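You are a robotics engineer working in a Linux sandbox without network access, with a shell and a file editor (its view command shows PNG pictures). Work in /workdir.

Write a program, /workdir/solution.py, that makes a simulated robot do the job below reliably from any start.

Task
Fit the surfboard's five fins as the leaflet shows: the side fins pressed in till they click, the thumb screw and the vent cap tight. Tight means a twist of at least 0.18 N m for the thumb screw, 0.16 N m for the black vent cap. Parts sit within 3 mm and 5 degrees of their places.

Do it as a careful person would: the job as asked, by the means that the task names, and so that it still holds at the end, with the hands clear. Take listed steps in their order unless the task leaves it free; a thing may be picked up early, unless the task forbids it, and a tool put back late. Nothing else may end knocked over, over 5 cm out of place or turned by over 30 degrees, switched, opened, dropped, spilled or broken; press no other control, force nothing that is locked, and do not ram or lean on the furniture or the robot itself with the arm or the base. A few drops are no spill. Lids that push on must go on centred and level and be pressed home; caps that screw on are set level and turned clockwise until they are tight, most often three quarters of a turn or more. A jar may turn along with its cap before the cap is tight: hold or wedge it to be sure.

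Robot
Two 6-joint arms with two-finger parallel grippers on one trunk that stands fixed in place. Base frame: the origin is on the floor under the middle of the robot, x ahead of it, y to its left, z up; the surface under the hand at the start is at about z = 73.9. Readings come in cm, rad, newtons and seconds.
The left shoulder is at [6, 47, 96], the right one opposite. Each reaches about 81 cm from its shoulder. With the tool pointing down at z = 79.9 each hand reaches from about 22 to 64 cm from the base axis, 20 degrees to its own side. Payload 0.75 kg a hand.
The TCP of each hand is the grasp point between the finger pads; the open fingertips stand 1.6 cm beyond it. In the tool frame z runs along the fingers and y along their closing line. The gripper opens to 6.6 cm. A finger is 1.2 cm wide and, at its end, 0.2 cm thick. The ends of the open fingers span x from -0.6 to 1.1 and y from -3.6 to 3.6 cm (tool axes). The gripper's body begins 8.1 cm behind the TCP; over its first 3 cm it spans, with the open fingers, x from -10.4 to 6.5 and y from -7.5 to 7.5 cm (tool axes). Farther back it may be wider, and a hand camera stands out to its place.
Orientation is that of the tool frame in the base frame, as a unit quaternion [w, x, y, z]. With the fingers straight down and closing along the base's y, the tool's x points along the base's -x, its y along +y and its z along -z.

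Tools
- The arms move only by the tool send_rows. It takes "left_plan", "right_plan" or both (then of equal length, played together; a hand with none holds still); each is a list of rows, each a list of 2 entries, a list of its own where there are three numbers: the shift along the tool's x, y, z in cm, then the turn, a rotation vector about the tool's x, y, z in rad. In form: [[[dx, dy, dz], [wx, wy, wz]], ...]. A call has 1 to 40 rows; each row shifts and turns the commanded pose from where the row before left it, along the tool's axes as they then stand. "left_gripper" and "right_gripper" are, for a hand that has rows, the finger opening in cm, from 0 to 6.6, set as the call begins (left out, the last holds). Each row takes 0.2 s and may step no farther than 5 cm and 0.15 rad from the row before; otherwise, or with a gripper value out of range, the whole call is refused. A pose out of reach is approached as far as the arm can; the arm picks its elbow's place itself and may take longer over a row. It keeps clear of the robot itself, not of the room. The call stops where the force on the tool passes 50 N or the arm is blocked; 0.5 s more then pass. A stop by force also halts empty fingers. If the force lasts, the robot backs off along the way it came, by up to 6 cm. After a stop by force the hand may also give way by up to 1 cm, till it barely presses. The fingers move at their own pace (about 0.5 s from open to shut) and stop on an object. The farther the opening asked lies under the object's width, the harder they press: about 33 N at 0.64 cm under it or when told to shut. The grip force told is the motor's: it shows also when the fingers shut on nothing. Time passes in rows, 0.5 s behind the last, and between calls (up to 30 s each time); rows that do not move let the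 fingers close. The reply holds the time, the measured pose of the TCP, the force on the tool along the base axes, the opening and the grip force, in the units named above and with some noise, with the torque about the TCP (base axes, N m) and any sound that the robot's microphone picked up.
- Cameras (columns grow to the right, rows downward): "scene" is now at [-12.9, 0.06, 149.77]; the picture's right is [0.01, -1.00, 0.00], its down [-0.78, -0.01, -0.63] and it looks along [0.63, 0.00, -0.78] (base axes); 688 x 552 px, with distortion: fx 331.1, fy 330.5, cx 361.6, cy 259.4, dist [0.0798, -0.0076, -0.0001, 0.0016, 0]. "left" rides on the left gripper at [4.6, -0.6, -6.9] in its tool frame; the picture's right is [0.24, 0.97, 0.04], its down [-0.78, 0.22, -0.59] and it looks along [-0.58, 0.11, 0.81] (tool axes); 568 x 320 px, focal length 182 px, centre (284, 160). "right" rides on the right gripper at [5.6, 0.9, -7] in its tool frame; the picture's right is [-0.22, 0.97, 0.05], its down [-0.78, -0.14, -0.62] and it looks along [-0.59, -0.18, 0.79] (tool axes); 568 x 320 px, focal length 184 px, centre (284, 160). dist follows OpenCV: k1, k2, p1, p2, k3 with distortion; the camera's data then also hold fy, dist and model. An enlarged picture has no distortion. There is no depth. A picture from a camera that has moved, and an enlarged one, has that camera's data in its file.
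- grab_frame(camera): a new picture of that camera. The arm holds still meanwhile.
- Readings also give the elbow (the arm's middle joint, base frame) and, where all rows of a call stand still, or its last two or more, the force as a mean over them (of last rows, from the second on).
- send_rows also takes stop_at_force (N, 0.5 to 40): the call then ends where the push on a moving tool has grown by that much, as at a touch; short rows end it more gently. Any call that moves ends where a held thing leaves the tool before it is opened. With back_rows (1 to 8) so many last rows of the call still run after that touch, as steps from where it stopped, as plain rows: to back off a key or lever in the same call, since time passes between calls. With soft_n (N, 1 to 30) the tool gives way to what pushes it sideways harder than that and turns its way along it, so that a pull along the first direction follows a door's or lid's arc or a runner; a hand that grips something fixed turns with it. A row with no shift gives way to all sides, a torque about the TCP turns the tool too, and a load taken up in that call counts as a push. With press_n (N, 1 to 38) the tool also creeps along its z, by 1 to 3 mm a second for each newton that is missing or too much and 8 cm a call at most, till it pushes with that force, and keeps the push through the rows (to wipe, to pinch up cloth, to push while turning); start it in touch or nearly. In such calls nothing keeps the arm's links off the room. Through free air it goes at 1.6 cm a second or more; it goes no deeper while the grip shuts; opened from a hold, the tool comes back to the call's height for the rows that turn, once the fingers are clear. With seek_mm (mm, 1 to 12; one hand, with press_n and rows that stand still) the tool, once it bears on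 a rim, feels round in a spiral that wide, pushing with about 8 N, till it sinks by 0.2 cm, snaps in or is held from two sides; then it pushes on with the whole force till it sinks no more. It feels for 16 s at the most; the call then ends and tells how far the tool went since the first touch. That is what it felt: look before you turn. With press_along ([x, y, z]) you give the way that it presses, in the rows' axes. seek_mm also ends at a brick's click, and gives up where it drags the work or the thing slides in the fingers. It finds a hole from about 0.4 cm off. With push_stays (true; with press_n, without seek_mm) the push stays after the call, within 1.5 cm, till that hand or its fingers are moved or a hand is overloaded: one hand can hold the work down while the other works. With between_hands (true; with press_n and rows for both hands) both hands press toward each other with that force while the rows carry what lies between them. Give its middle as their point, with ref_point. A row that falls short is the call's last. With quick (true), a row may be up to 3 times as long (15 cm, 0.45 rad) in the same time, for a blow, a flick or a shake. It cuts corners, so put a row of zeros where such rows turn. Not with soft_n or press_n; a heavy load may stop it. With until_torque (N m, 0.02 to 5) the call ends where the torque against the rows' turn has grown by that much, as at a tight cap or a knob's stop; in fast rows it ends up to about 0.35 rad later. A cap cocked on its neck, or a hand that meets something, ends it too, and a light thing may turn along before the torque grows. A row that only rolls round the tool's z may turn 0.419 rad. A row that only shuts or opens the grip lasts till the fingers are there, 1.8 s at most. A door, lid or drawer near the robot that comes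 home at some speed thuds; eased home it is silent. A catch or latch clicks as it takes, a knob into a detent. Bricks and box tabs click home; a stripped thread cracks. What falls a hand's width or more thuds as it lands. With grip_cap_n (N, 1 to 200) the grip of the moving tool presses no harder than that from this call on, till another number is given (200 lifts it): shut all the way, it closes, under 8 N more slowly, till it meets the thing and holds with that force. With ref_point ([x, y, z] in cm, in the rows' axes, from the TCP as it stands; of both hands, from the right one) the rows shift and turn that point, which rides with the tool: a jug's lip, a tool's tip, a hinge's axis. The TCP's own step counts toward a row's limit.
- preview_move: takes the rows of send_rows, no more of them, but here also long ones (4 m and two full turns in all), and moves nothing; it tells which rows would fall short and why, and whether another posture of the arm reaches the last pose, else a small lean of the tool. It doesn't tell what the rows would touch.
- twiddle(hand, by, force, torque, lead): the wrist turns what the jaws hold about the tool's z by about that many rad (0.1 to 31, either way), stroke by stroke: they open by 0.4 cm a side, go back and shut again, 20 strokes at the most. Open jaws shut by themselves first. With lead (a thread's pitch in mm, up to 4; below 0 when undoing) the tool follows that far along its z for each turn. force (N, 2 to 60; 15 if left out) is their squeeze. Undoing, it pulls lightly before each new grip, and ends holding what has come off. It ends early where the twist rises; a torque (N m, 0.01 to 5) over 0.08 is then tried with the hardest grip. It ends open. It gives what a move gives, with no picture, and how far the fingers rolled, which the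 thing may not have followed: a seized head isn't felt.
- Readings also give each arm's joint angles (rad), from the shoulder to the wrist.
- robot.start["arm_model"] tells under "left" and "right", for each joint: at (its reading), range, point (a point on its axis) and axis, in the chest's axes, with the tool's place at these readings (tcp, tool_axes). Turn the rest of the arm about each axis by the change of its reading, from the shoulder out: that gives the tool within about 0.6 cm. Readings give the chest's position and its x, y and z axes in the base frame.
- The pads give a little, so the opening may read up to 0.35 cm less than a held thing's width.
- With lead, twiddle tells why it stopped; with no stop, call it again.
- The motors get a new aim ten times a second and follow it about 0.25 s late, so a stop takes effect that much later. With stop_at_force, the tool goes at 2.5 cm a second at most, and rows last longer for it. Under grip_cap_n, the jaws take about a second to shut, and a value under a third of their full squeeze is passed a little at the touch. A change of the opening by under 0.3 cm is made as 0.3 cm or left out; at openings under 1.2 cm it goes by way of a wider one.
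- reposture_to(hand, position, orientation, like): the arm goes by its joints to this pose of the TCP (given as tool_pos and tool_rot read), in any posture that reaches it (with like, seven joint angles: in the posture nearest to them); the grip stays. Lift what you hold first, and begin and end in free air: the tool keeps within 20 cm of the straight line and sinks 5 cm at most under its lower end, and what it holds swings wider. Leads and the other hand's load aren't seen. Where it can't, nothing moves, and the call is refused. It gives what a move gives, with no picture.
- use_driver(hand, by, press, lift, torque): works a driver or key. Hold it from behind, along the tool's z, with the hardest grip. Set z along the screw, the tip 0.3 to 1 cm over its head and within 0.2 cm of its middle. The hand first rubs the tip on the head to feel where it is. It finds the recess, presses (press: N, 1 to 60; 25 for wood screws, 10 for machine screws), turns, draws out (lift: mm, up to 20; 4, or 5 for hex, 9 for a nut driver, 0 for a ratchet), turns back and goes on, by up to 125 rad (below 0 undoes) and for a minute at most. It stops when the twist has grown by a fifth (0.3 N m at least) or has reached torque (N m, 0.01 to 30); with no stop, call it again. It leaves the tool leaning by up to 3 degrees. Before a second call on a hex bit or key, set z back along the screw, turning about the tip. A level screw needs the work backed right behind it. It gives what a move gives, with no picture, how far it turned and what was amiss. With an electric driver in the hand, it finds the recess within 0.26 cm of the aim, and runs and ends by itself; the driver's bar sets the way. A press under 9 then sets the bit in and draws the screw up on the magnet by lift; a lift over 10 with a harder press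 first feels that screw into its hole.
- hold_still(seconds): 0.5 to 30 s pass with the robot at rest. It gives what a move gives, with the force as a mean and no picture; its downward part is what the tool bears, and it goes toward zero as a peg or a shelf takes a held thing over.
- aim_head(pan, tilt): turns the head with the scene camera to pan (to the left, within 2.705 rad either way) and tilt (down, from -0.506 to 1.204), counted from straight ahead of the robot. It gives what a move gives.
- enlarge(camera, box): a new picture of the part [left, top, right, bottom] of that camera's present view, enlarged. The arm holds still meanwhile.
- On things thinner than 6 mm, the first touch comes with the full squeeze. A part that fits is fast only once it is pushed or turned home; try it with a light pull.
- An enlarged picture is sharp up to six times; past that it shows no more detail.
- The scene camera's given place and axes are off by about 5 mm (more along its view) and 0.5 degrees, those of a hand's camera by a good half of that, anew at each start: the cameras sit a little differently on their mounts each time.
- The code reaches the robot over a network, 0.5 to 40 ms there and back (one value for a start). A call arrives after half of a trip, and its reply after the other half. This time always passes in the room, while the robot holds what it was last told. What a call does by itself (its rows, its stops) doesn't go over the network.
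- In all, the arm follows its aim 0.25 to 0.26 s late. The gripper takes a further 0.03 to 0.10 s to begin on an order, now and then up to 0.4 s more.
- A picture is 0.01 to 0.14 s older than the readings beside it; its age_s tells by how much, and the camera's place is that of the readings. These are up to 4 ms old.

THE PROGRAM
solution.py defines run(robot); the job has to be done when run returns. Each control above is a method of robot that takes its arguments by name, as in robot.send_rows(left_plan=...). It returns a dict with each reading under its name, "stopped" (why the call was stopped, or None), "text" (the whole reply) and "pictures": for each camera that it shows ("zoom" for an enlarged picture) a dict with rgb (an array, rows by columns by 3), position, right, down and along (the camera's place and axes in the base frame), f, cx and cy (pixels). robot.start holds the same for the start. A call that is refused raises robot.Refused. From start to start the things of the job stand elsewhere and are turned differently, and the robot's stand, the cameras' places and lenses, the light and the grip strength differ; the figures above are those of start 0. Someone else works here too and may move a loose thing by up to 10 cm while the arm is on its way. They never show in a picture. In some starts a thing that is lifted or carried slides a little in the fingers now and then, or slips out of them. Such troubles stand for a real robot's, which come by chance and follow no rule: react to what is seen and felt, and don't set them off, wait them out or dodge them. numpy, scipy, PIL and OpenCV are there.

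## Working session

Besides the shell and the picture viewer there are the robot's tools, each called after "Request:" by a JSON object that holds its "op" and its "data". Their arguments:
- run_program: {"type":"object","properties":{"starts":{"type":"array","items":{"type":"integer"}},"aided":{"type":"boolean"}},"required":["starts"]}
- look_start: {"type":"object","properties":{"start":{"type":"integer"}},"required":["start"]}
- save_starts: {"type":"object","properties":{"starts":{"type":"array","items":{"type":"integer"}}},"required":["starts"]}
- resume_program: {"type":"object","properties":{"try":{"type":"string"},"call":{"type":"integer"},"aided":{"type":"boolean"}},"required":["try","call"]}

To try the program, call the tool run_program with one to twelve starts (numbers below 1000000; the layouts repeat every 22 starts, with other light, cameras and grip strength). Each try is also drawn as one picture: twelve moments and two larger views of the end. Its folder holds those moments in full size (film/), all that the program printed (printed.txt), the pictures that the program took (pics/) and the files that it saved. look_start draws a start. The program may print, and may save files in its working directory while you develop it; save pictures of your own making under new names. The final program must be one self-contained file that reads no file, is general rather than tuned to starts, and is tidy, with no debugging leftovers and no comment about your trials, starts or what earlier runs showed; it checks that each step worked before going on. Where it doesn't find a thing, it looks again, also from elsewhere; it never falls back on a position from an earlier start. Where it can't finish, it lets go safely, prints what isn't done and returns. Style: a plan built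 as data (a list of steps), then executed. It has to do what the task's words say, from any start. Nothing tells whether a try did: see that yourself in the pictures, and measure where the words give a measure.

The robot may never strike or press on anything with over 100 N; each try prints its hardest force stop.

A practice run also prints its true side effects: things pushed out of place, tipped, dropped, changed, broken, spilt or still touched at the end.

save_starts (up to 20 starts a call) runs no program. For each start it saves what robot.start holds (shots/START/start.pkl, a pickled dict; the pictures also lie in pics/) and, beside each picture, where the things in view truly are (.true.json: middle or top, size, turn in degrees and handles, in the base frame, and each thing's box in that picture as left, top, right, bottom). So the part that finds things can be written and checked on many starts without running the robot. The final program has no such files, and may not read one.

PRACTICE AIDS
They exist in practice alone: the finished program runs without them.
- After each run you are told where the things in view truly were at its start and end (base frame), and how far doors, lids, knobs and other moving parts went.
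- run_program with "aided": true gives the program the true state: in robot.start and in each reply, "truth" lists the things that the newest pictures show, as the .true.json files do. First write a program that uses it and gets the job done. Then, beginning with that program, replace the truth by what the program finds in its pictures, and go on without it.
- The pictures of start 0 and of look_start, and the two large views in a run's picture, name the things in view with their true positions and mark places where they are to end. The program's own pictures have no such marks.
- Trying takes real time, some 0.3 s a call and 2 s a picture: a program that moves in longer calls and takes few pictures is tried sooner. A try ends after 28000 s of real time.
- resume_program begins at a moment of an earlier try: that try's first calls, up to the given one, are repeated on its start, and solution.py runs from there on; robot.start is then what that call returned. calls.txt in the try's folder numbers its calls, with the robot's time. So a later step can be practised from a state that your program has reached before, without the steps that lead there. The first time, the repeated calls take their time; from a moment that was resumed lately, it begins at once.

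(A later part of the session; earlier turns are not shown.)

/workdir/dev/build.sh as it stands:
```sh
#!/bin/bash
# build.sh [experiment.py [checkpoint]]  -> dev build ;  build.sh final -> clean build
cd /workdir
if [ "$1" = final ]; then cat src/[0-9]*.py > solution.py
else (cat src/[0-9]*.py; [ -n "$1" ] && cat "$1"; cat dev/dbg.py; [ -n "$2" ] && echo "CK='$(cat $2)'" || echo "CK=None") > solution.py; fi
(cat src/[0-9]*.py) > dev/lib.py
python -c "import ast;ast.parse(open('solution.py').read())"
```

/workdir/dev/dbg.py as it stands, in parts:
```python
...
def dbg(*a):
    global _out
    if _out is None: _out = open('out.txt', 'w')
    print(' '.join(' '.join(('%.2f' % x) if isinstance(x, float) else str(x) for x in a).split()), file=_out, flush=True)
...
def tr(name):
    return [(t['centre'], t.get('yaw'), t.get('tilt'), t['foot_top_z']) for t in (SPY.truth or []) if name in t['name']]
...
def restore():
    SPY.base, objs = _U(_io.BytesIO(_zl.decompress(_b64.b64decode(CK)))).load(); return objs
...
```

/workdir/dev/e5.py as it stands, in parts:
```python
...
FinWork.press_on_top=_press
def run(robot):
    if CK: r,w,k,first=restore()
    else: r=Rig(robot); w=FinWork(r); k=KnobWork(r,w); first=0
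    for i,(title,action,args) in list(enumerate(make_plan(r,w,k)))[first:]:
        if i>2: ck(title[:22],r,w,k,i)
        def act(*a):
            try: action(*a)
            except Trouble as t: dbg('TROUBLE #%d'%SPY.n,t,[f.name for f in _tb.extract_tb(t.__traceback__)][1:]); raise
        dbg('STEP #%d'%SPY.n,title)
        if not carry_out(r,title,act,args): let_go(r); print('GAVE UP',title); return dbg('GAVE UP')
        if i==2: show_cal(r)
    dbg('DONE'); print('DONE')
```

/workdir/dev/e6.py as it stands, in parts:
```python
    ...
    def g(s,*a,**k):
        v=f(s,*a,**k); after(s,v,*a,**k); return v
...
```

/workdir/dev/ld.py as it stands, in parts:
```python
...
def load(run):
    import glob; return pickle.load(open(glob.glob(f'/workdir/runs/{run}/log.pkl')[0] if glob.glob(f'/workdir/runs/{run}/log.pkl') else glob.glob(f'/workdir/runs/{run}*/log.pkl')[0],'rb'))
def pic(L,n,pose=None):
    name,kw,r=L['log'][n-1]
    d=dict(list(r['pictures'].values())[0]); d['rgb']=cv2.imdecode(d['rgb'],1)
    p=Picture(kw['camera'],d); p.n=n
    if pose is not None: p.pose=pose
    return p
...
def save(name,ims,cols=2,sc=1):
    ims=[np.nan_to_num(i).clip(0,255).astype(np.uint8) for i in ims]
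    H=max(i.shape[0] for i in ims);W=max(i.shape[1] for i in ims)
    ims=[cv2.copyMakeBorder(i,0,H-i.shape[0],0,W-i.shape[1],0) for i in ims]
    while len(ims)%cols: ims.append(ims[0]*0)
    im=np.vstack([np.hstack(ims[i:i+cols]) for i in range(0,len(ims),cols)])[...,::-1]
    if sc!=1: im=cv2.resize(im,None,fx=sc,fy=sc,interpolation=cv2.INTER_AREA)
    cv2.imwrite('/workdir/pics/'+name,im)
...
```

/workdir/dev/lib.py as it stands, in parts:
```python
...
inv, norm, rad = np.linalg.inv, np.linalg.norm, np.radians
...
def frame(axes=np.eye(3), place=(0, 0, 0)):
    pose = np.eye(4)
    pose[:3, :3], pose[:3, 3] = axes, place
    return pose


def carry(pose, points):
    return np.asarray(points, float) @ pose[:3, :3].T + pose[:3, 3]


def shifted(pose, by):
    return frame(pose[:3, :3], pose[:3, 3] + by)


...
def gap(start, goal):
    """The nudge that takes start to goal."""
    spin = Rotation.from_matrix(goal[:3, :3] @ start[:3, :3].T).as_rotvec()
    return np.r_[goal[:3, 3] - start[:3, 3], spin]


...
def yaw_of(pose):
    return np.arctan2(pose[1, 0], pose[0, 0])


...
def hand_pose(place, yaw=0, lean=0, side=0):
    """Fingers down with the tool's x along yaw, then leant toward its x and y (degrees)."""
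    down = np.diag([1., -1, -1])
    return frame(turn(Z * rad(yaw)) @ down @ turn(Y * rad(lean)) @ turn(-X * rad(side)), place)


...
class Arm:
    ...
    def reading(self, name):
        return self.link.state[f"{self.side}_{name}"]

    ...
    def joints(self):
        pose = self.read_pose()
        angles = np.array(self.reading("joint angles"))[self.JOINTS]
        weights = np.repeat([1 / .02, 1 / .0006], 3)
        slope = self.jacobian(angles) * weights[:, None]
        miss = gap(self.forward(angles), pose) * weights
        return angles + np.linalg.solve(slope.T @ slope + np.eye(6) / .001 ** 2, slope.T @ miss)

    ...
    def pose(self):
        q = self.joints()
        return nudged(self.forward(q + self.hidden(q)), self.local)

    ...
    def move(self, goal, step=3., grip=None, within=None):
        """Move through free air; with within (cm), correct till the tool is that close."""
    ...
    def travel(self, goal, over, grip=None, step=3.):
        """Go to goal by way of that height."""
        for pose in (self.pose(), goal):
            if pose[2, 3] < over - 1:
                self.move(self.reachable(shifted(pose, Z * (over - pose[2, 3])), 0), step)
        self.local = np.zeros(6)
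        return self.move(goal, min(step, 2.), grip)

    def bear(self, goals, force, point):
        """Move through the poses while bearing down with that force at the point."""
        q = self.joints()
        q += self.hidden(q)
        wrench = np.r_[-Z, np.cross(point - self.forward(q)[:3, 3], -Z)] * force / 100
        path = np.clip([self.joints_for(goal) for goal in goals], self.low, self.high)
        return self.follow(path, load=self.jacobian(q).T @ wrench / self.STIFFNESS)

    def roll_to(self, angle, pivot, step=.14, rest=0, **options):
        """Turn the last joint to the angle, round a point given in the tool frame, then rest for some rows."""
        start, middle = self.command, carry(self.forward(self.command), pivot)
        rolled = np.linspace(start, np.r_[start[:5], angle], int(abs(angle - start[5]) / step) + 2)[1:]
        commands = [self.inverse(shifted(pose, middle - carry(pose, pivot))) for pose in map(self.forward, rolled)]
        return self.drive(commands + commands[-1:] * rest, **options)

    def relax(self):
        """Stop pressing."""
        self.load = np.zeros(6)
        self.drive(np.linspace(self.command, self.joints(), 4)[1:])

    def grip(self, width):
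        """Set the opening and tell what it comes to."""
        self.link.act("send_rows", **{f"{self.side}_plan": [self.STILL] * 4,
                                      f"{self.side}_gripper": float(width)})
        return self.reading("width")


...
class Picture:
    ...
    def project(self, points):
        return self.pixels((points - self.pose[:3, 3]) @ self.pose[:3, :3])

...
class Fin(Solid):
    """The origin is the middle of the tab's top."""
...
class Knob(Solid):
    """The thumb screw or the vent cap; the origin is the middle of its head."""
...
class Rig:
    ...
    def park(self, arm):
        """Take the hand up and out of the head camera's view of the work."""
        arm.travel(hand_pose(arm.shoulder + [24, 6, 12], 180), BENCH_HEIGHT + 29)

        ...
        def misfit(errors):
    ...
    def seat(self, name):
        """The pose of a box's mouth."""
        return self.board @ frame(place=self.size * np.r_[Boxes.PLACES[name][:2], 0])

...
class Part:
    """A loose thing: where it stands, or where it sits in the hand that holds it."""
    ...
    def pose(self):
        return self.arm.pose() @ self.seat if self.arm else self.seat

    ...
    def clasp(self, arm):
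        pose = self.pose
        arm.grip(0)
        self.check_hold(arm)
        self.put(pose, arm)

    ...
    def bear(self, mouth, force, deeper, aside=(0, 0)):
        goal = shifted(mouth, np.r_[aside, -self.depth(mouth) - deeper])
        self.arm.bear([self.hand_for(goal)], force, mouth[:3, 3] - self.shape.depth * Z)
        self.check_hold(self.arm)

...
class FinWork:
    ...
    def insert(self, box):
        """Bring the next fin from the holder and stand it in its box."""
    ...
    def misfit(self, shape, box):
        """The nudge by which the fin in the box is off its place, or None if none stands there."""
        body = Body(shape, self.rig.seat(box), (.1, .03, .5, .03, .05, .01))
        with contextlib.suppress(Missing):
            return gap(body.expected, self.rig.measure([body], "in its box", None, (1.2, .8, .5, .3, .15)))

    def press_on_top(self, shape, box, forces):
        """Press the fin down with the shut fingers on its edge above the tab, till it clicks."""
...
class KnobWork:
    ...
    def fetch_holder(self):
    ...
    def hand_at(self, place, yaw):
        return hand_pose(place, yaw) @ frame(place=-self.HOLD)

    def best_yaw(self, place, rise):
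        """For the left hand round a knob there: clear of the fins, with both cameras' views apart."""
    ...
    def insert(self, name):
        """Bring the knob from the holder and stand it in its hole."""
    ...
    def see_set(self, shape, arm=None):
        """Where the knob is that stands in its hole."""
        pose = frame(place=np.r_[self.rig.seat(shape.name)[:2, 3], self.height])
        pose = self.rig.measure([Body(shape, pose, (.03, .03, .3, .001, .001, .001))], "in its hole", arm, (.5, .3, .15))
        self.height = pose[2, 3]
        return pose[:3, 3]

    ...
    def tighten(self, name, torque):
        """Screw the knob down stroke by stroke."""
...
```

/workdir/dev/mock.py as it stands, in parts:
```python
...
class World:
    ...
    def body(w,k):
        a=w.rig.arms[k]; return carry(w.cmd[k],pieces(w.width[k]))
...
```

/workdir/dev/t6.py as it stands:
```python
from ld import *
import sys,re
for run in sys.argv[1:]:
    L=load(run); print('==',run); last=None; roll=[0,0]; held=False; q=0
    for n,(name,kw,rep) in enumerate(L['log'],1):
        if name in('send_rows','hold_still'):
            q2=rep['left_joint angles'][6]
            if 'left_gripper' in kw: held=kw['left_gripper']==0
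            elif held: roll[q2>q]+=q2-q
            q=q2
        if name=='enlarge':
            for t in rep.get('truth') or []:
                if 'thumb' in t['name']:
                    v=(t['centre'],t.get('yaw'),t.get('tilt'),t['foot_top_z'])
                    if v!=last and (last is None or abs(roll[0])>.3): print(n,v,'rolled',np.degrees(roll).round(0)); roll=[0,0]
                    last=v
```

```bash
cd /workdir && grep "^hard\|^truth\|^stroke\|sound\|crack" runs/021_start5/out.txt | cut -c1-200; echo; grep "^hard\|^truth\|^stroke\|sound\|crack" runs/022_start5/out.txt | cut -c1-200; cd dev; python t6.py 020_start5 022_start5 | cut -c1-100; grep "^stroke" ../runs/020_start5/out.txt | cut -c1-50
```

```text
truth [([49.1, 29.3, 82.7], 22.0, 0, [81.1, 84.2])] h 1.438
hard 41.00 22 31 30 34 35 33 34 34 33 37 37 38 36 35 39 37 36 38 38 35 34 33 35 35 38
truth [([49.1, 29.3, 82.7], 4.0, 0, [81.1, 84.2])] h 1.446
hard 39.27 18 32 35 33 36 39 36 44 38 37 38 40 39 40 35 25 36 35 34 42 35 38 41 39 36
truth [([49.1, 29.3, 82.7], -7.0, 0, [81.1, 84.2])] h 1.447
hard 38.00 26 39 44 42 41 39 34 32 31 33 34 37 38 38 45 38 38 41 44 39 32 29 34 38 38
truth [([49.1, 29.3, 82.7], -12.0, 0, [81.1, 84.2])] h 1.437
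hard 36.04 24 38 40 38 39 46 43 45 42 45 41 38 42 33 33 33 34 43 39 44 44 37 43 43 40
truth [([49.1, 29.3, 82.7], -18.0, 0, [81.1, 84.2])] h 1.449
hard 33.86 19 36 28 34 37 45 40 45 43 45 49 45 46 41 41 43 35 33 36 39 46 39 45 46 49
truth [([49.1, 29.3, 82.7], -22.0, 0, [81.1, 84.2])] h 1.442
hard 35.58 24 37 40 40 38 33 34 36 45 42 48 45 40 43 42 43 42 34 36 35 37 45 40 39 42
truth [([49.1, 29.3, 82.7], -24.0, 0, [81.1, 84.2])] h 1.440
hard 35.31 27 43 41 46 43 40 36 40 31 33 40 42 45 39 38 47 37 45 39 37 33 35 43 38 43
truth [([49.1, 29.3, 82.7], -26.0, 0, [81.1, 84.2])] h 1.448

stroke 5.73 [0.25 0.01 1.18] h 1.86
stroke 5.73 [0.2 0.02 1.11] h 1.79
stroke 5.73 [0.24 0.04 1.24] h 1.72
stroke 5.73 [0.19 0.06 1.21] h 1.65
stroke 5.73 [0.26 0.05 1.12] h 1.58
stroke 5.74 [0.23 0.06 1.13] h 1.51
stroke 1.02 [ 0.19 -0.01 1.27] h 1.43 18 17 21 18 24 20 22 21 39 37 43 36
truth [([49.1, 29.3, 82.7], 6.0, 0, [81.1, 84.2])] h 1.429
hard 32.90 21 42 44 41 46 48 49 45 42 33 40 33 30 42 42 45 46 42 46 45 44 44 38 36 33
truth [([49.1, 29.3, 82.7], 6.0, 0, [81.1, 84.2])] h 1.427
== 020_start5
6 ([36.0, -23.2, 75.9], 149.0, 0, [74.4, 77.5]) rolled [0. 0.]
150 ([42.6, 10.3, 85.9], -97.0, 2, [84.3, 87.5]) rolled [-34.   8.]
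239 ([49.1, 29.3, 83.1], -45.0, 0, [81.6, 84.7]) rolled [-332.    1.]
257 ([49.1, 29.3, 83.0], -13.0, 0, [81.5, 84.6]) rolled [-328.    0.]
271 ([49.1, 29.3, 83.0], 20.0, 0, [81.4, 84.5]) rolled [-327.    0.]
283 ([49.1, 29.3, 82.9], 53.0, 0, [81.4, 84.4]) rolled [-328.    0.]
298 ([49.1, 29.3, 82.8], 85.0, 0, [81.3, 84.4]) rolled [-328.    0.]
313 ([49.1, 29.3, 82.8], 117.0, 0, [81.2, 84.3]) rolled [-328.    0.]
329 ([49.1, 29.3, 82.7], 150.0, 0, [81.1, 84.2]) rolled [-327.    0.]
389 ([49.1, 29.3, 82.7], 40.0, 0, [81.1, 84.2]) rolled [-114.    0.]
438 ([49.1, 29.3, 82.7], 22.0, 0, [81.1, 84.2]) rolled [-23.   0.]
== 022_start5
2 ([36.0, -23.2, 75.9], 149.0, 0, [74.4, 77.5]) rolled [0. 0.]
81 ([49.2, 29.4, 84.8], -126.0, 0, [83.3, 86.4]) rolled [-55.   1.]
109 ([49.1, 29.3, 83.0], -95.0, 0, [81.5, 84.6]) rolled [-329.    1.]
119 ([49.1, 29.3, 83.0], -63.0, 0, [81.4, 84.5]) rolled [-328.    0.]
129 ([49.1, 29.3, 82.9], -32.0, 0, [81.4, 84.4]) rolled [-328.    0.]
141 ([49.1, 29.3, 82.8], 0.0, 0, [81.3, 84.4]) rolled [-328.    0.]
156 ([49.1, 29.3, 82.8], 32.0, 0, [81.2, 84.3]) rolled [-329.    0.]
165 ([49.1, 29.3, 82.7], 63.0, 0, [81.1, 84.2]) rolled [-329.    0.]
189 ([49.1, 29.3, 82.7], 6.0, 0, [81.1, 84.2]) rolled [-58.   0.]
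stroke 5.71 [0.27 0.05 1.4 ] h 1.89
stroke 5.71 [ 0.35 -0.02 1.04] h 1.89
stroke 5.71 [ 0.21 -0.02 1.26] h 1.82
stroke 5.72 [ 0.21 -0.01 1.21] h 1.76
stroke 5.72 [ 0.24 -0.03 1.24] h 1.68
stroke 5.72 [ 0.22 -0.05 1.29] h 1.61
stroke 5.71 [ 0.04 -0.02 1.35] h 1.55
stroke 1.99 [ 0.14 -0.01 1.24] h 1.49 11 8 15 16 1
stroke 0.39 [ 0.34 -0.06 1.24] h 1.46 28 29 31 33 
stroke 5.73 [0.21 0. 0.97] h 1.22
stroke 5.73 [ 0.22 -0.06 1.17] h 1.09
stroke 5.71 [ 0.16 -0.04 1.09] h 0.95
stroke 4.65 [0.21 0.03 1.16] h 0.82 18 21 21 15 22
```

```bash
cd /workdir/dev && cat show.py; sed -n 8,30p ../runs/020_start5/out.txt | cut -c1-130; grep -h "final centre" ../runs/020_*/out.txt; ls ../pics | head -80 | tr '\n' ' '
```

```text
from ld import *
import sys
# show.py run cols scale fit-indices...   (no indices: list the fits)
L=load(sys.argv[1]); F=L['fits']
def shape(b):
    if b[0]=='Boxes': return Boxes(b[2])
    if b[0]=='Block': return Block(b[2])
    if b[0]=='Knob': return Knob(b[1],b[2])
    return Fin(b[1].strip('!'),b[2],'!' in b[1])
if __name__=='__main__':
  if len(sys.argv)<4:
    lo,hi=map(int,sys.argv[2].split('-')) if len(sys.argv)>2 else (0,9999)
    for i,f in enumerate(F):
        if lo<=f['n']<=hi: print(i,'#%d'%f['n'],[p[1][0] for p in f['pics']],[(b[1] or b[0],{k[0]:round(float(v),2) for k,v in b[6].items()}) for b in f['bodies']])
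  else:
    ims=[]
    for a in sys.argv[4:]:
        if a[0]=='#': p=pic(L,int(a[1:])); im=p.rgb.astype(np.uint8); cv2.putText(im,a,(3,16),0,.6,(255,0,255),2); ims.append(im); continue
        first=a.endswith('s'); i=int(a.rstrip('s')); f=F[i]
        for n,cam,before,after in f['pics']:
            im=draw(pic(L,n,before if first else after),[Body(shape(b),b[3] if first else b[4]) for b in f['bodies']],f['reaches'][0 if first else -1]); cv2.putText(im,'%s #%d'%(a,n),(3,16),0,.6,(255,0,255),2); ims.append(im)
    save('a.png',ims,int(sys.argv[2]),float(sys.argv[3]))
STEP #50 set the red centre fin in
take #65 red right [-5.21 -0.01 10.42][180. 55. 180.] 0.70
drawn 0.00
held #73 [ 5.6 0.06 10.28][-179.5 -55.1 179.7] local [ 0.05 -0.13 0.06][-0. -0. -0.]
held #78 [ 5.61 0.11 10.24][-179.8 -55.2 -179.9] local [-0.02 -0.24 -0.04][ 0. 0.1 -0.2]
take #85 red left [-3.54 0.14 5.37][ 0.2 -35. 179.6] 0.73
held #93 [-0.23 -0.01 6.34][ 0.1 -34.8 179.9] local [-0.08 -0.1 -0. ][0. 0.1 0. ]
held #101 [-0.21 -0. 6.37][ -0.1 -34.8 179.9] local [-0.01 -0.09 -0. ][0.1 0.1 0.1]
#107 f 0 [-0.15 -0.03 -0.08][ 0. 0.3 -0.2] F [0 0 1]
#108 f 0 [-0.08 0.01 -0.36][ 0. 0.3 -0.1] F [-2 0 0]
#109 f 0 [-0.02 -0.06 -0.71][0.1 0.4 0. ] F [1 0 2]
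sink red True 0.71
in centre tilt 0.00
#110 f 0 [-0.02 -0.06 -0.89][ 0.1 0.1 -0.1] F [ 3 0 -1]
#111 f 0 [-0.03 -0.05 -1.15][-0. 0.2 -0.1] F [1 0 1]
#112 f 0 [-0.06 -0.04 -1.4 ][ 0. 0.4 -0. ] F [0 1 2]
#113 f 0 [ 0. -0.06 -1.48][ 0. 0.3 -0. ] F [-2 0 4]
#114 f 2.50 [ 0.05 -0.13 -1.51][-0.5 0. -0.1] F [-3 3 11]
sink red False 1.51
#115 f 5 [-0.04 -0.08 -1.48][-0.4 0. 0.1] F [ 6 -2 3]
STEP #119 seat the red centre fin
final centre [-0.08 -0. -0.14][-1.2 0.3 -0.3] False
STEP #122 bring the screw holder within reach
final centre [ 0. -0.01 0.01][-0.1 0.1 0.3] False
final centre [ 0. 0. -0.11][-1.2 0.2 -0.5] False
final centre [-0.01 -0. -0.09][-1.5 0.2 -0.5] False
final centre [-0.01 -0. -0.1 ][-1.5 0.4 -0.4] False
final centre [-0.06 -0. -0.09][-1.3 0.4 -0.4] False
final centre [ 0. 0. -0.12][-1.4 0.2 -0.6] False
final centre [-0.08 -0. -0.13][-1.2 0.3 -0.4] False
final centre [-0.01 -0. -0.09][-1.4 0.2 -0.5] False
final centre [-0.08 -0. -0.14][-1.2 0.3 -0.3] False
final centre [-0.04 -0. -0.1 ][-1.3 0.2 -0.5] False
final centre [ 0. -0.01 -0.11][-1.4 0.4 -0. ] False
a.png b.png ov0.png ov1.png 
```

```bash
cd /workdir/dev && python show.py 021_start5 0-60; python show.py 022_start5 185-240; python show.py 020_start5 119-122; python - <<'E'
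from ld import *
import json,glob
L=load('021_start5'); M=load('022_start5'); N=load('020_start5')
f=L['fits'][-1]; g=M['fits'][-1]
ims=[pic(L,n).rgb for n,*_ in f['pics']]+[pic(M,n).rgb for n,*_ in g['pics']]
save('a.png',ims,2)
print(open('/workdir/start0/pics/000_scene.json').read()[:1500])
E
```

```text
0 #4 ['s', 'l'] [('screw', {'s': 0.68, 'l': 0.92}), ('Boxes', {'s': 0.56, 'l': 0.34})]
1 #45 ['s', 'l'] [('screw', {'s': 0.51, 'l': 0.94}), ('Boxes', {'s': 0.53, 'l': 0.32})]
19 #190 ['s', 'l'] [('screw', {'s': 0.98, 'l': 0.88}), ('Boxes', {'s': 0.69, 'l': 0.39})]
20 #234 ['s', 'l'] [('screw', {'s': 0.98, 'l': 0.84}), ('Boxes', {'s': 0.65, 'l': 0.38})]
43 #122 ['s'] [('red!', {'s': 0.9}), ('Boxes', {'s': 0.46})]
{"position": [-12.9, 0.06, 149.77], "right": [0.0073, -1.0, 0.0], "down": [-0.7798, -0.0057, -0.6261], "along": [0.626, 0.0046, -0.7798], "f": 331.1, "cx": 361.6, "cy": 259.4, "fy": 330.5, "dist": [0.0798, -0.0076, -0.0001, 0.0016, 0], "model": "radial", "age_s": 0.091}
```

View /workdir/pics/a.png

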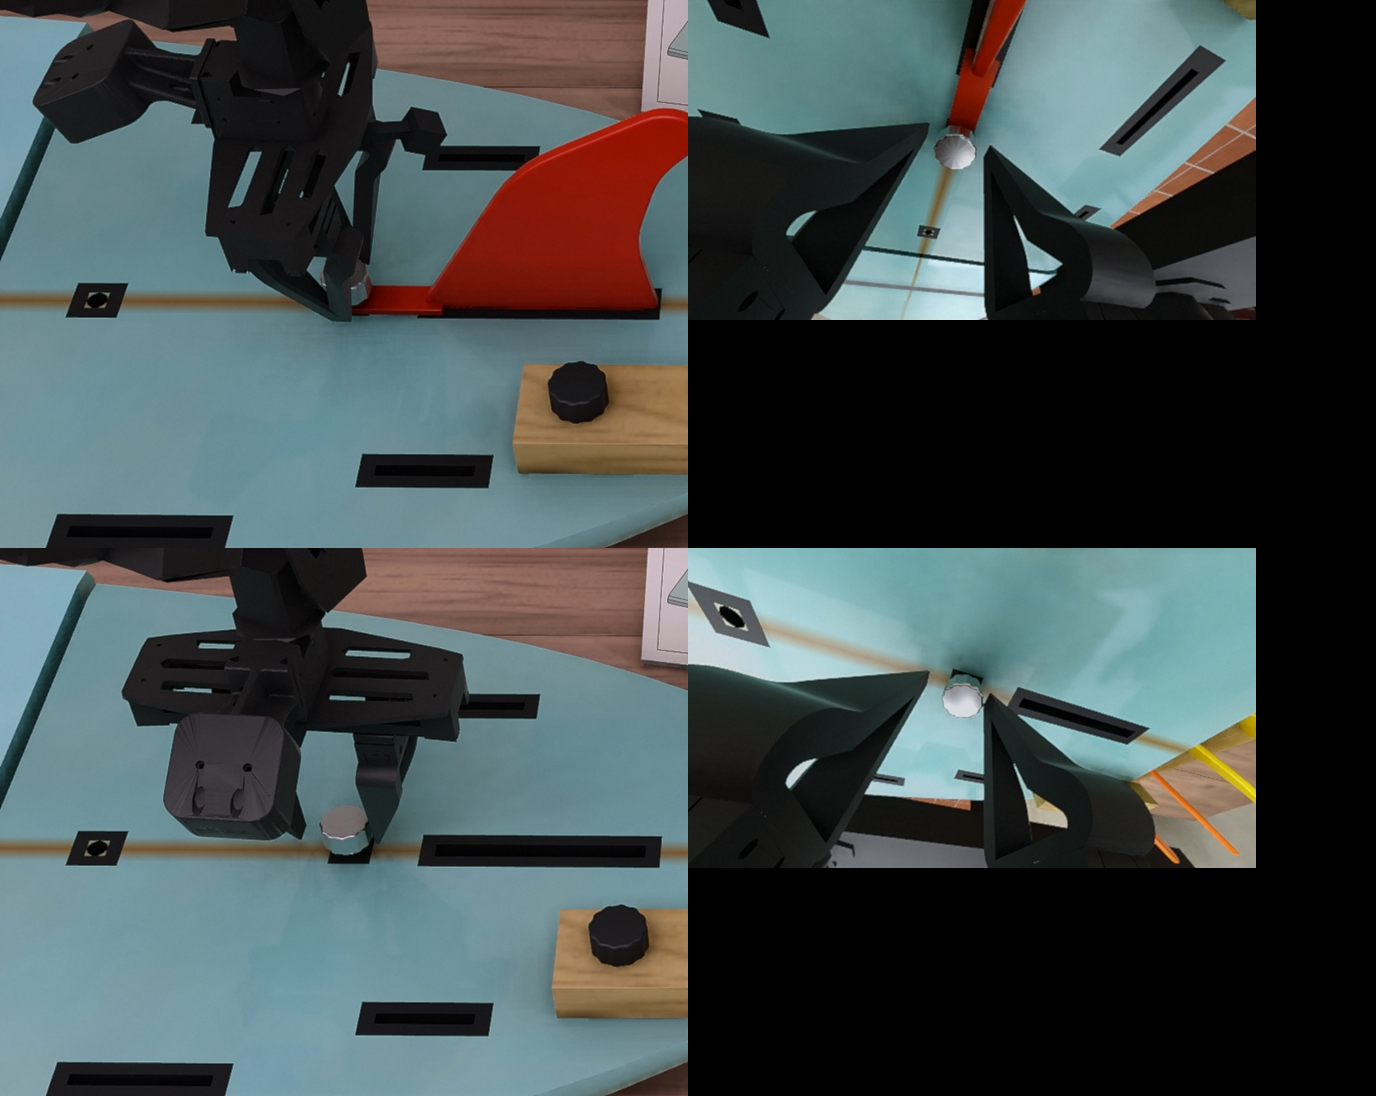

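```bash
cd /workdir/dev && python show.py 020_start5 190-232; python - <<'E'
from ld import *
N=load('020_start5')
F=[f for f in N['fits'] if 195<=f['n']<=231]
ims=[]
for f in F[-2:]:
    for n,cam,b,a in f['pics']:
        p=pic(N,n,a); u=p.project(f['bodies'][0][4][:3,3]-[0,0,1]).astype(int); h=70 if cam=='scene' else 60
        ims.append(cv2.resize(p.rgb[max(u[1]-h,0):u[1]+h,max(u[0]-h,0):u[0]+h],(420,420),interpolation=cv2.INTER_CUBIC))
f=N['fits'][43]; n,cam,b,a=f['pics'][0]; p=pic(N,n,a); u=p.project(carry(f['bodies'][0][4],[-8,0,0])).astype(int); h=100
ims.append(cv2.resize(p.rgb[max(u[1]-h,0):u[1]+h,max(u[0]-h,0):u[0]+h],(420,420),interpolation=cv2.INTER_CUBIC))
save('a.png',ims,3)
E
```

```text
55 #200 ['s', 'l'] [('screw', {'s': 0.72, 'l': 0.57}), ('Boxes', {'s': 0.4, 'l': 0.23})]
56 #230 ['s', 'l'] [('screw', {'s': 0.92, 'l': 0.96}), ('Boxes', {'s': 0.47, 'l': 0.21})]
```

View /workdir/pics/a.png

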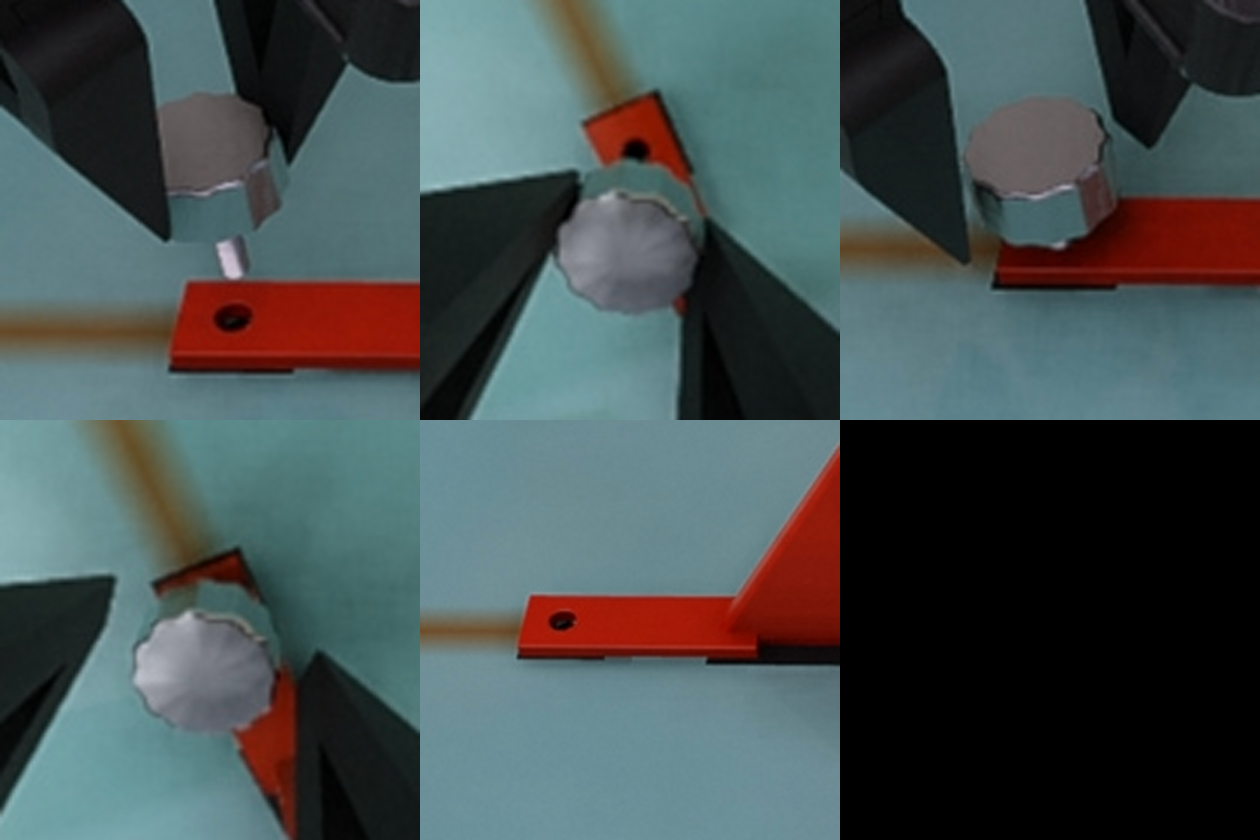

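```bash
cd /workdir && cat > dev/mk.py <<'E'
import sys,glob
# mk.py body.py out.py RUN:call ...   (checkpoint chosen by the clock)
s=open('/workdir/dev/e5.py').read(); head=s[:s.index('def run(robot):')]; cks={}
for a in sys.argv[3:]:
    run,c=a.split(':'); clock=float(open(f'/workdir/runs/{run}/calls.txt').read().split('\n')[int(c)-1].split()[1])
    cks[clock]=(a,open(glob.glob(f'/workdir/runs/{run}/ck_{c}_*')[0]).read())
open(sys.argv[2],'w').write(head+'CKS=%r\n'%cks+'''
def resume(robot):
    global CK
    tag,CK=CKS[min(CKS,key=lambda c:abs(c-robot.start['clock']))]; dbg('from',tag,robot.start['clock'])
    return (tag,*restore())
'''+open(sys.argv[1]).read())
E
cat > dev/b7.py <<'E'
def hard(r,k,rounds):
    k.height=r.board[2,3]+1.5*r.size
    arm,shape=r.left,Knob('screw',r.size)
    place=np.r_[r.seat('screw')[:2,3],k.height]
    arm.travel(k.hand_at(place+1.5*Z,k.best_yaw(place,1)),r.board[2,3]+19,shape.thick+1.3)
    looking=arm.joints()[5]
    for _ in range(rounds):
        place=k.see_set(shape,arm); dbg('truth',tr('thumb'),'h %.3f'%(k.height-r.board[2,3]))
        arm.move(k.hand_at(place,np.degrees(yaw_of(arm.pose()))),.3,within=.1)
        arm.roll_to(arm.high[5]-.08,0*X)
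        arm.move(k.hand_at(place,np.degrees(yaw_of(arm.pose()))),.3,within=.07)
        knob=Part(r,shape,frame(place=place)); knob.clasp(arm); felt=[]; q=arm.joints()[5]
        for c in range(25):
            arm.roll_to(arm.command[5]-np.clip((.62-(felt[-1] if c else 0))/8,0,.03),k.HOLD,rest=8)
            felt.append(arm.reading('ft_torque')[2])
            if norm(knob.pose[:3,3]-place)>.35: break
        dbg('hard',np.degrees(q-arm.joints()[5]),*[round(100*x) for x in felt])
        arm.grip(shape.thick+1.5); arm.roll_to(looking,0*X)
    k.see_set(shape,arm); dbg('truth',tr('thumb'),'h %.3f'%(k.height-r.board[2,3]))
def press_at(r,point,forces):
    arm=r.left; hand=hand_pose(point,np.degrees(yaw_of(r.board))+90)@frame(place=(-.3,0,-1.65))
    arm.travel(shifted(hand,3*Z),r.board[2,3]+19,0); arm.move(shifted(hand,.6*Z),.5,within=.08)
    for force in (0,0,1,2,*forces):
        arm.bear([shifted(hand,(arm.pose()[2,3]-hand[2,3]-.2)*Z)],force,point); dbg('top',force,gap(hand,arm.pose())[:3],arm.reading('contact_force'))
    arm.relax(); arm.move(shifted(hand,3*Z),1.); r.park(arm)
def run(robot):
    tag,r,w,k,first=resume(robot); red=Fin('red',r.size,True)
    if tag.endswith(':119'):
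        w.press_on_top(red,'centre',range(5,41,5)); r.park(r.left); w.misfit(red,'centre'); k.fetch_holder()
    if tag.endswith(':167'):
        press_at(r,carry(r.board,r.size*np.array([-8.7,0,.38])),range(5,41,5)); w.misfit(red,'centre')
    k.insert('screw'); k.tighten('screw',.18); w.misfit(red,'centre'); hard(r,k,1)
E
python dev/mk.py dev/b7.py dev/e7.py 020_start5:119 020_start5:167 && dev/build.sh dev/e7.py
```

```text
(no output)
```

Request:
{"op": "resume_program", "data": {"try": "020_start5", "call": 119, "aided": true}}

```text
start 5: the program ran to its end; ended at 237 s after 51 calls; force stops 0; side effects: fin screw holder is still touched; picture: runs/023_start5/film.png
truly, at the start (base frame, cm): red centre fin middle [61.9, -7.4, 81.6], turned -106.0 degrees; orange fin middle [38.6, -2.9, 80.6], turned -107.0 degrees; orange fin middle [44.2, -4.5, 80.6], turned -106.0 degrees; yellow fin middle [49.8, -5.8, 79.3], turned -106.0 degrees; yellow fin middle [55.3, -7.4, 79.3], turned -106.0 degrees; thumb screw middle [36.0, -23.2, 75.9], turned 149.0 degrees; black vent cap middle [41.5, -25.2, 75.9], turned -148.0 degrees; screw holder middle [38.8, -24.2, 74.6], turned -110.0 degrees; fin holder middle [50.1, -4.9, 74.7], turned -106.0 degrees
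truly, at the end (base frame, cm): red centre fin middle [49.8, 20.5, 87.7], turned -85.0 degrees; orange fin middle [38.6, -2.9, 80.6], turned -107.0 degrees; orange fin middle [44.1, -4.5, 80.6], turned -106.0 degrees; yellow fin middle [49.8, -5.8, 79.3], turned -106.0 degrees; yellow fin middle [55.3, -7.4, 79.3], turned -106.0 degrees; thumb screw middle [42.6, 8.9, 86.3], turned -96.0 degrees; black vent cap middle [42.1, 14.6, 86.6], turned -33.0 degrees; screw holder middle [42.3, 11.9, 85.1], turned 5.0 degrees; fin holder middle [50.1, -4.9, 74.7], turned -106.0 degrees; leaflet middle [82.4, -4.9, 87.7], turned -95.0 degrees
<run_path>.Missing: the screw holder is not to be seen where it was
```

Request:
{"op": "resume_program", "data": {"try": "020_start5", "call": 167, "aided": true}}

```text
start 5: the program ran to its end; ended at 267 s after 19 calls; force stops 1, the hardest at 53 N; side effects: the hand isn't clear of fin centre; picture: runs/024_start5/film.png
truly, at the start (base frame, cm): red centre fin middle [61.9, -7.4, 81.6], turned -106.0 degrees; orange fin middle [38.6, -2.9, 80.6], turned -107.0 degrees; orange fin middle [44.2, -4.5, 80.6], turned -106.0 degrees; yellow fin middle [49.8, -5.8, 79.3], turned -106.0 degrees; yellow fin middle [55.3, -7.4, 79.3], turned -106.0 degrees; thumb screw middle [36.0, -23.2, 75.9], turned 149.0 degrees; black vent cap middle [41.5, -25.2, 75.9], turned -148.0 degrees; screw holder middle [38.8, -24.2, 74.6], turned -110.0 degrees; fin holder middle [50.1, -4.9, 74.7], turned -106.0 degrees
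truly, at the end (base frame, cm): red centre fin middle [49.8, 20.5, 87.7], turned -86.0 degrees; orange fin middle [38.6, -2.9, 80.6], turned -107.0 degrees; orange fin middle [44.1, -4.5, 80.6], turned -106.0 degrees; yellow fin middle [49.8, -5.8, 79.3], turned -106.0 degrees; yellow fin middle [55.3, -7.4, 79.3], turned -106.0 degrees; thumb screw middle [41.9, 10.3, 84.6], turned -96.0 degrees; black vent cap middle [41.4, 16.1, 84.6], turned -33.0 degrees; screw holder middle [41.6, 13.2, 83.3], turned 5.0 degrees; fin holder middle [50.1, -4.9, 74.7], turned -106.0 degrees
<run_path>.Trouble: the left arm has met something
```

```bash
cd /workdir/dev && grep -v "^ *File\|^Trace\|\^" ../runs/023_start5/out.txt | cut -c1-150 | head -20;  grep "^top\|#" ../runs/024_start5/out.txt | cut -c1-150; python show.py 023_start5 0-60 | tail -4; python - <<'E'
import subprocess,cv2,numpy as np
from ld import *
n=len(load('023_start5')['fits'])-1
subprocess.run(f'python show.py 023_start5 2 1 {n}',shell=True); a=cv2.imread('../pics/a.png')
subprocess.run(f'python show.py 020_start5 2 1 79',shell=True); b=cv2.imread('../pics/a.png'); cv2.imwrite('../pics/a.png',np.vstack([a,b]))
E
```

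```text
from 020_start5:119 161.30
top 0 [ 0.08 -0.06 0.92] [0.5, -1.0, 1.9]
top 0 [0.16 0.1 0.98] [3.8, -2.0, 0.0]
top 1 [ 0.05 -0.08 0.96] [5.3, -2.8, 0.9]
top 2 [ 0.06 -0.09 0.95] [3.7, -3.2, 0.9]
top 5 [-0.02 0.12 0.4 ] [2.4, -1.2, -0.7]
top 10 [0.02 0.11 0.38] [-1.4, 0.4, 7.5]
top 15 [0.24 0.11 0.34] [-5.3, 3.7, 17.3]
top 20 [-0.01 0.09 0.34] [0.2, -0.9, 17.1]
top 25 [0.09 0.1 0.32] [-5.1, 3.7, 25.6]
top 30 [0.03 0.11 0.32] [0.8, -1.1, 29.7]
top 35 [0.02 0.1 0.33] [2.1, -1.7, 34.7]
top 40 [0.04 0.08 0.31] [2.9, -0.5, 49.1]
final centre [-0.06 0. -0.12][-1.2 0.3 -0.3] False
plan 1.70 [-1.05 -0. -0.16][180. 48. 180.] [ 5.8 -8.22 2.32]
take #44 screw holder right [-0.83 -0.05 0.56][-179.9 -47.9 179.9] 4.72
cpu 5.12
top 0 [-0.18 0.03 0.37] [-2.0, 0.8, 1.3]
top 0 [-0.03 -0.03 0.19] [-0.2, -0.1, 0.4]
top 1 [ 0.05 -0.06 0.17] [-0.6, 0.0, 13.9]
top 2 [ 0.04 -0.07 0.19] [-1.8, 0.8, 7.0]
top 5 [ 0.04 -0.06 0.18] [-4.1, 0.9, 10.4]
top 10 [ 0.06 -0.07 0.18] [1.6, -0.4, 17.0]
top 15 [ 0.05 -0.05 0.18] [2.1, -0.4, 23.5]
top 20 [ 0.08 -0.05 0.18] [1.0, -1.0, 27.8]
top 25 [ 0.08 -0.05 0.18] [4.1, -2.0, 33.7]
top 30 [ 0.07 -0.04 0.16] [2.0, -0.2, 46.3]
#19 send_rows ['stops so far: 1, the hardest at 53 N', 'stopped in row 3 (left hand): the force on the tool passed its limit at 53 N (the readings are
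2 #29 ['s'] [('screw holder', {'s': 0.78}), ('Boxes', {'s': 0.0})]
3 #33 ['s', 'r'] [('screw holder', {'s': 0.21, 'r': 0.57}), ('Boxes', {'s': 0.0, 'r': 0.0})]
4 #41 ['s', 'r'] [('screw holder', {'s': 0.09, 'r': 0.46}), ('Boxes', {'s': 0.0, 'r': 0.0})]
5 #51 ['s', 'r'] [('screw holder', {'s': 0.36, 'r': 0.36}), ('Boxes', {'s': 0.37, 'r': 0.0})]
```

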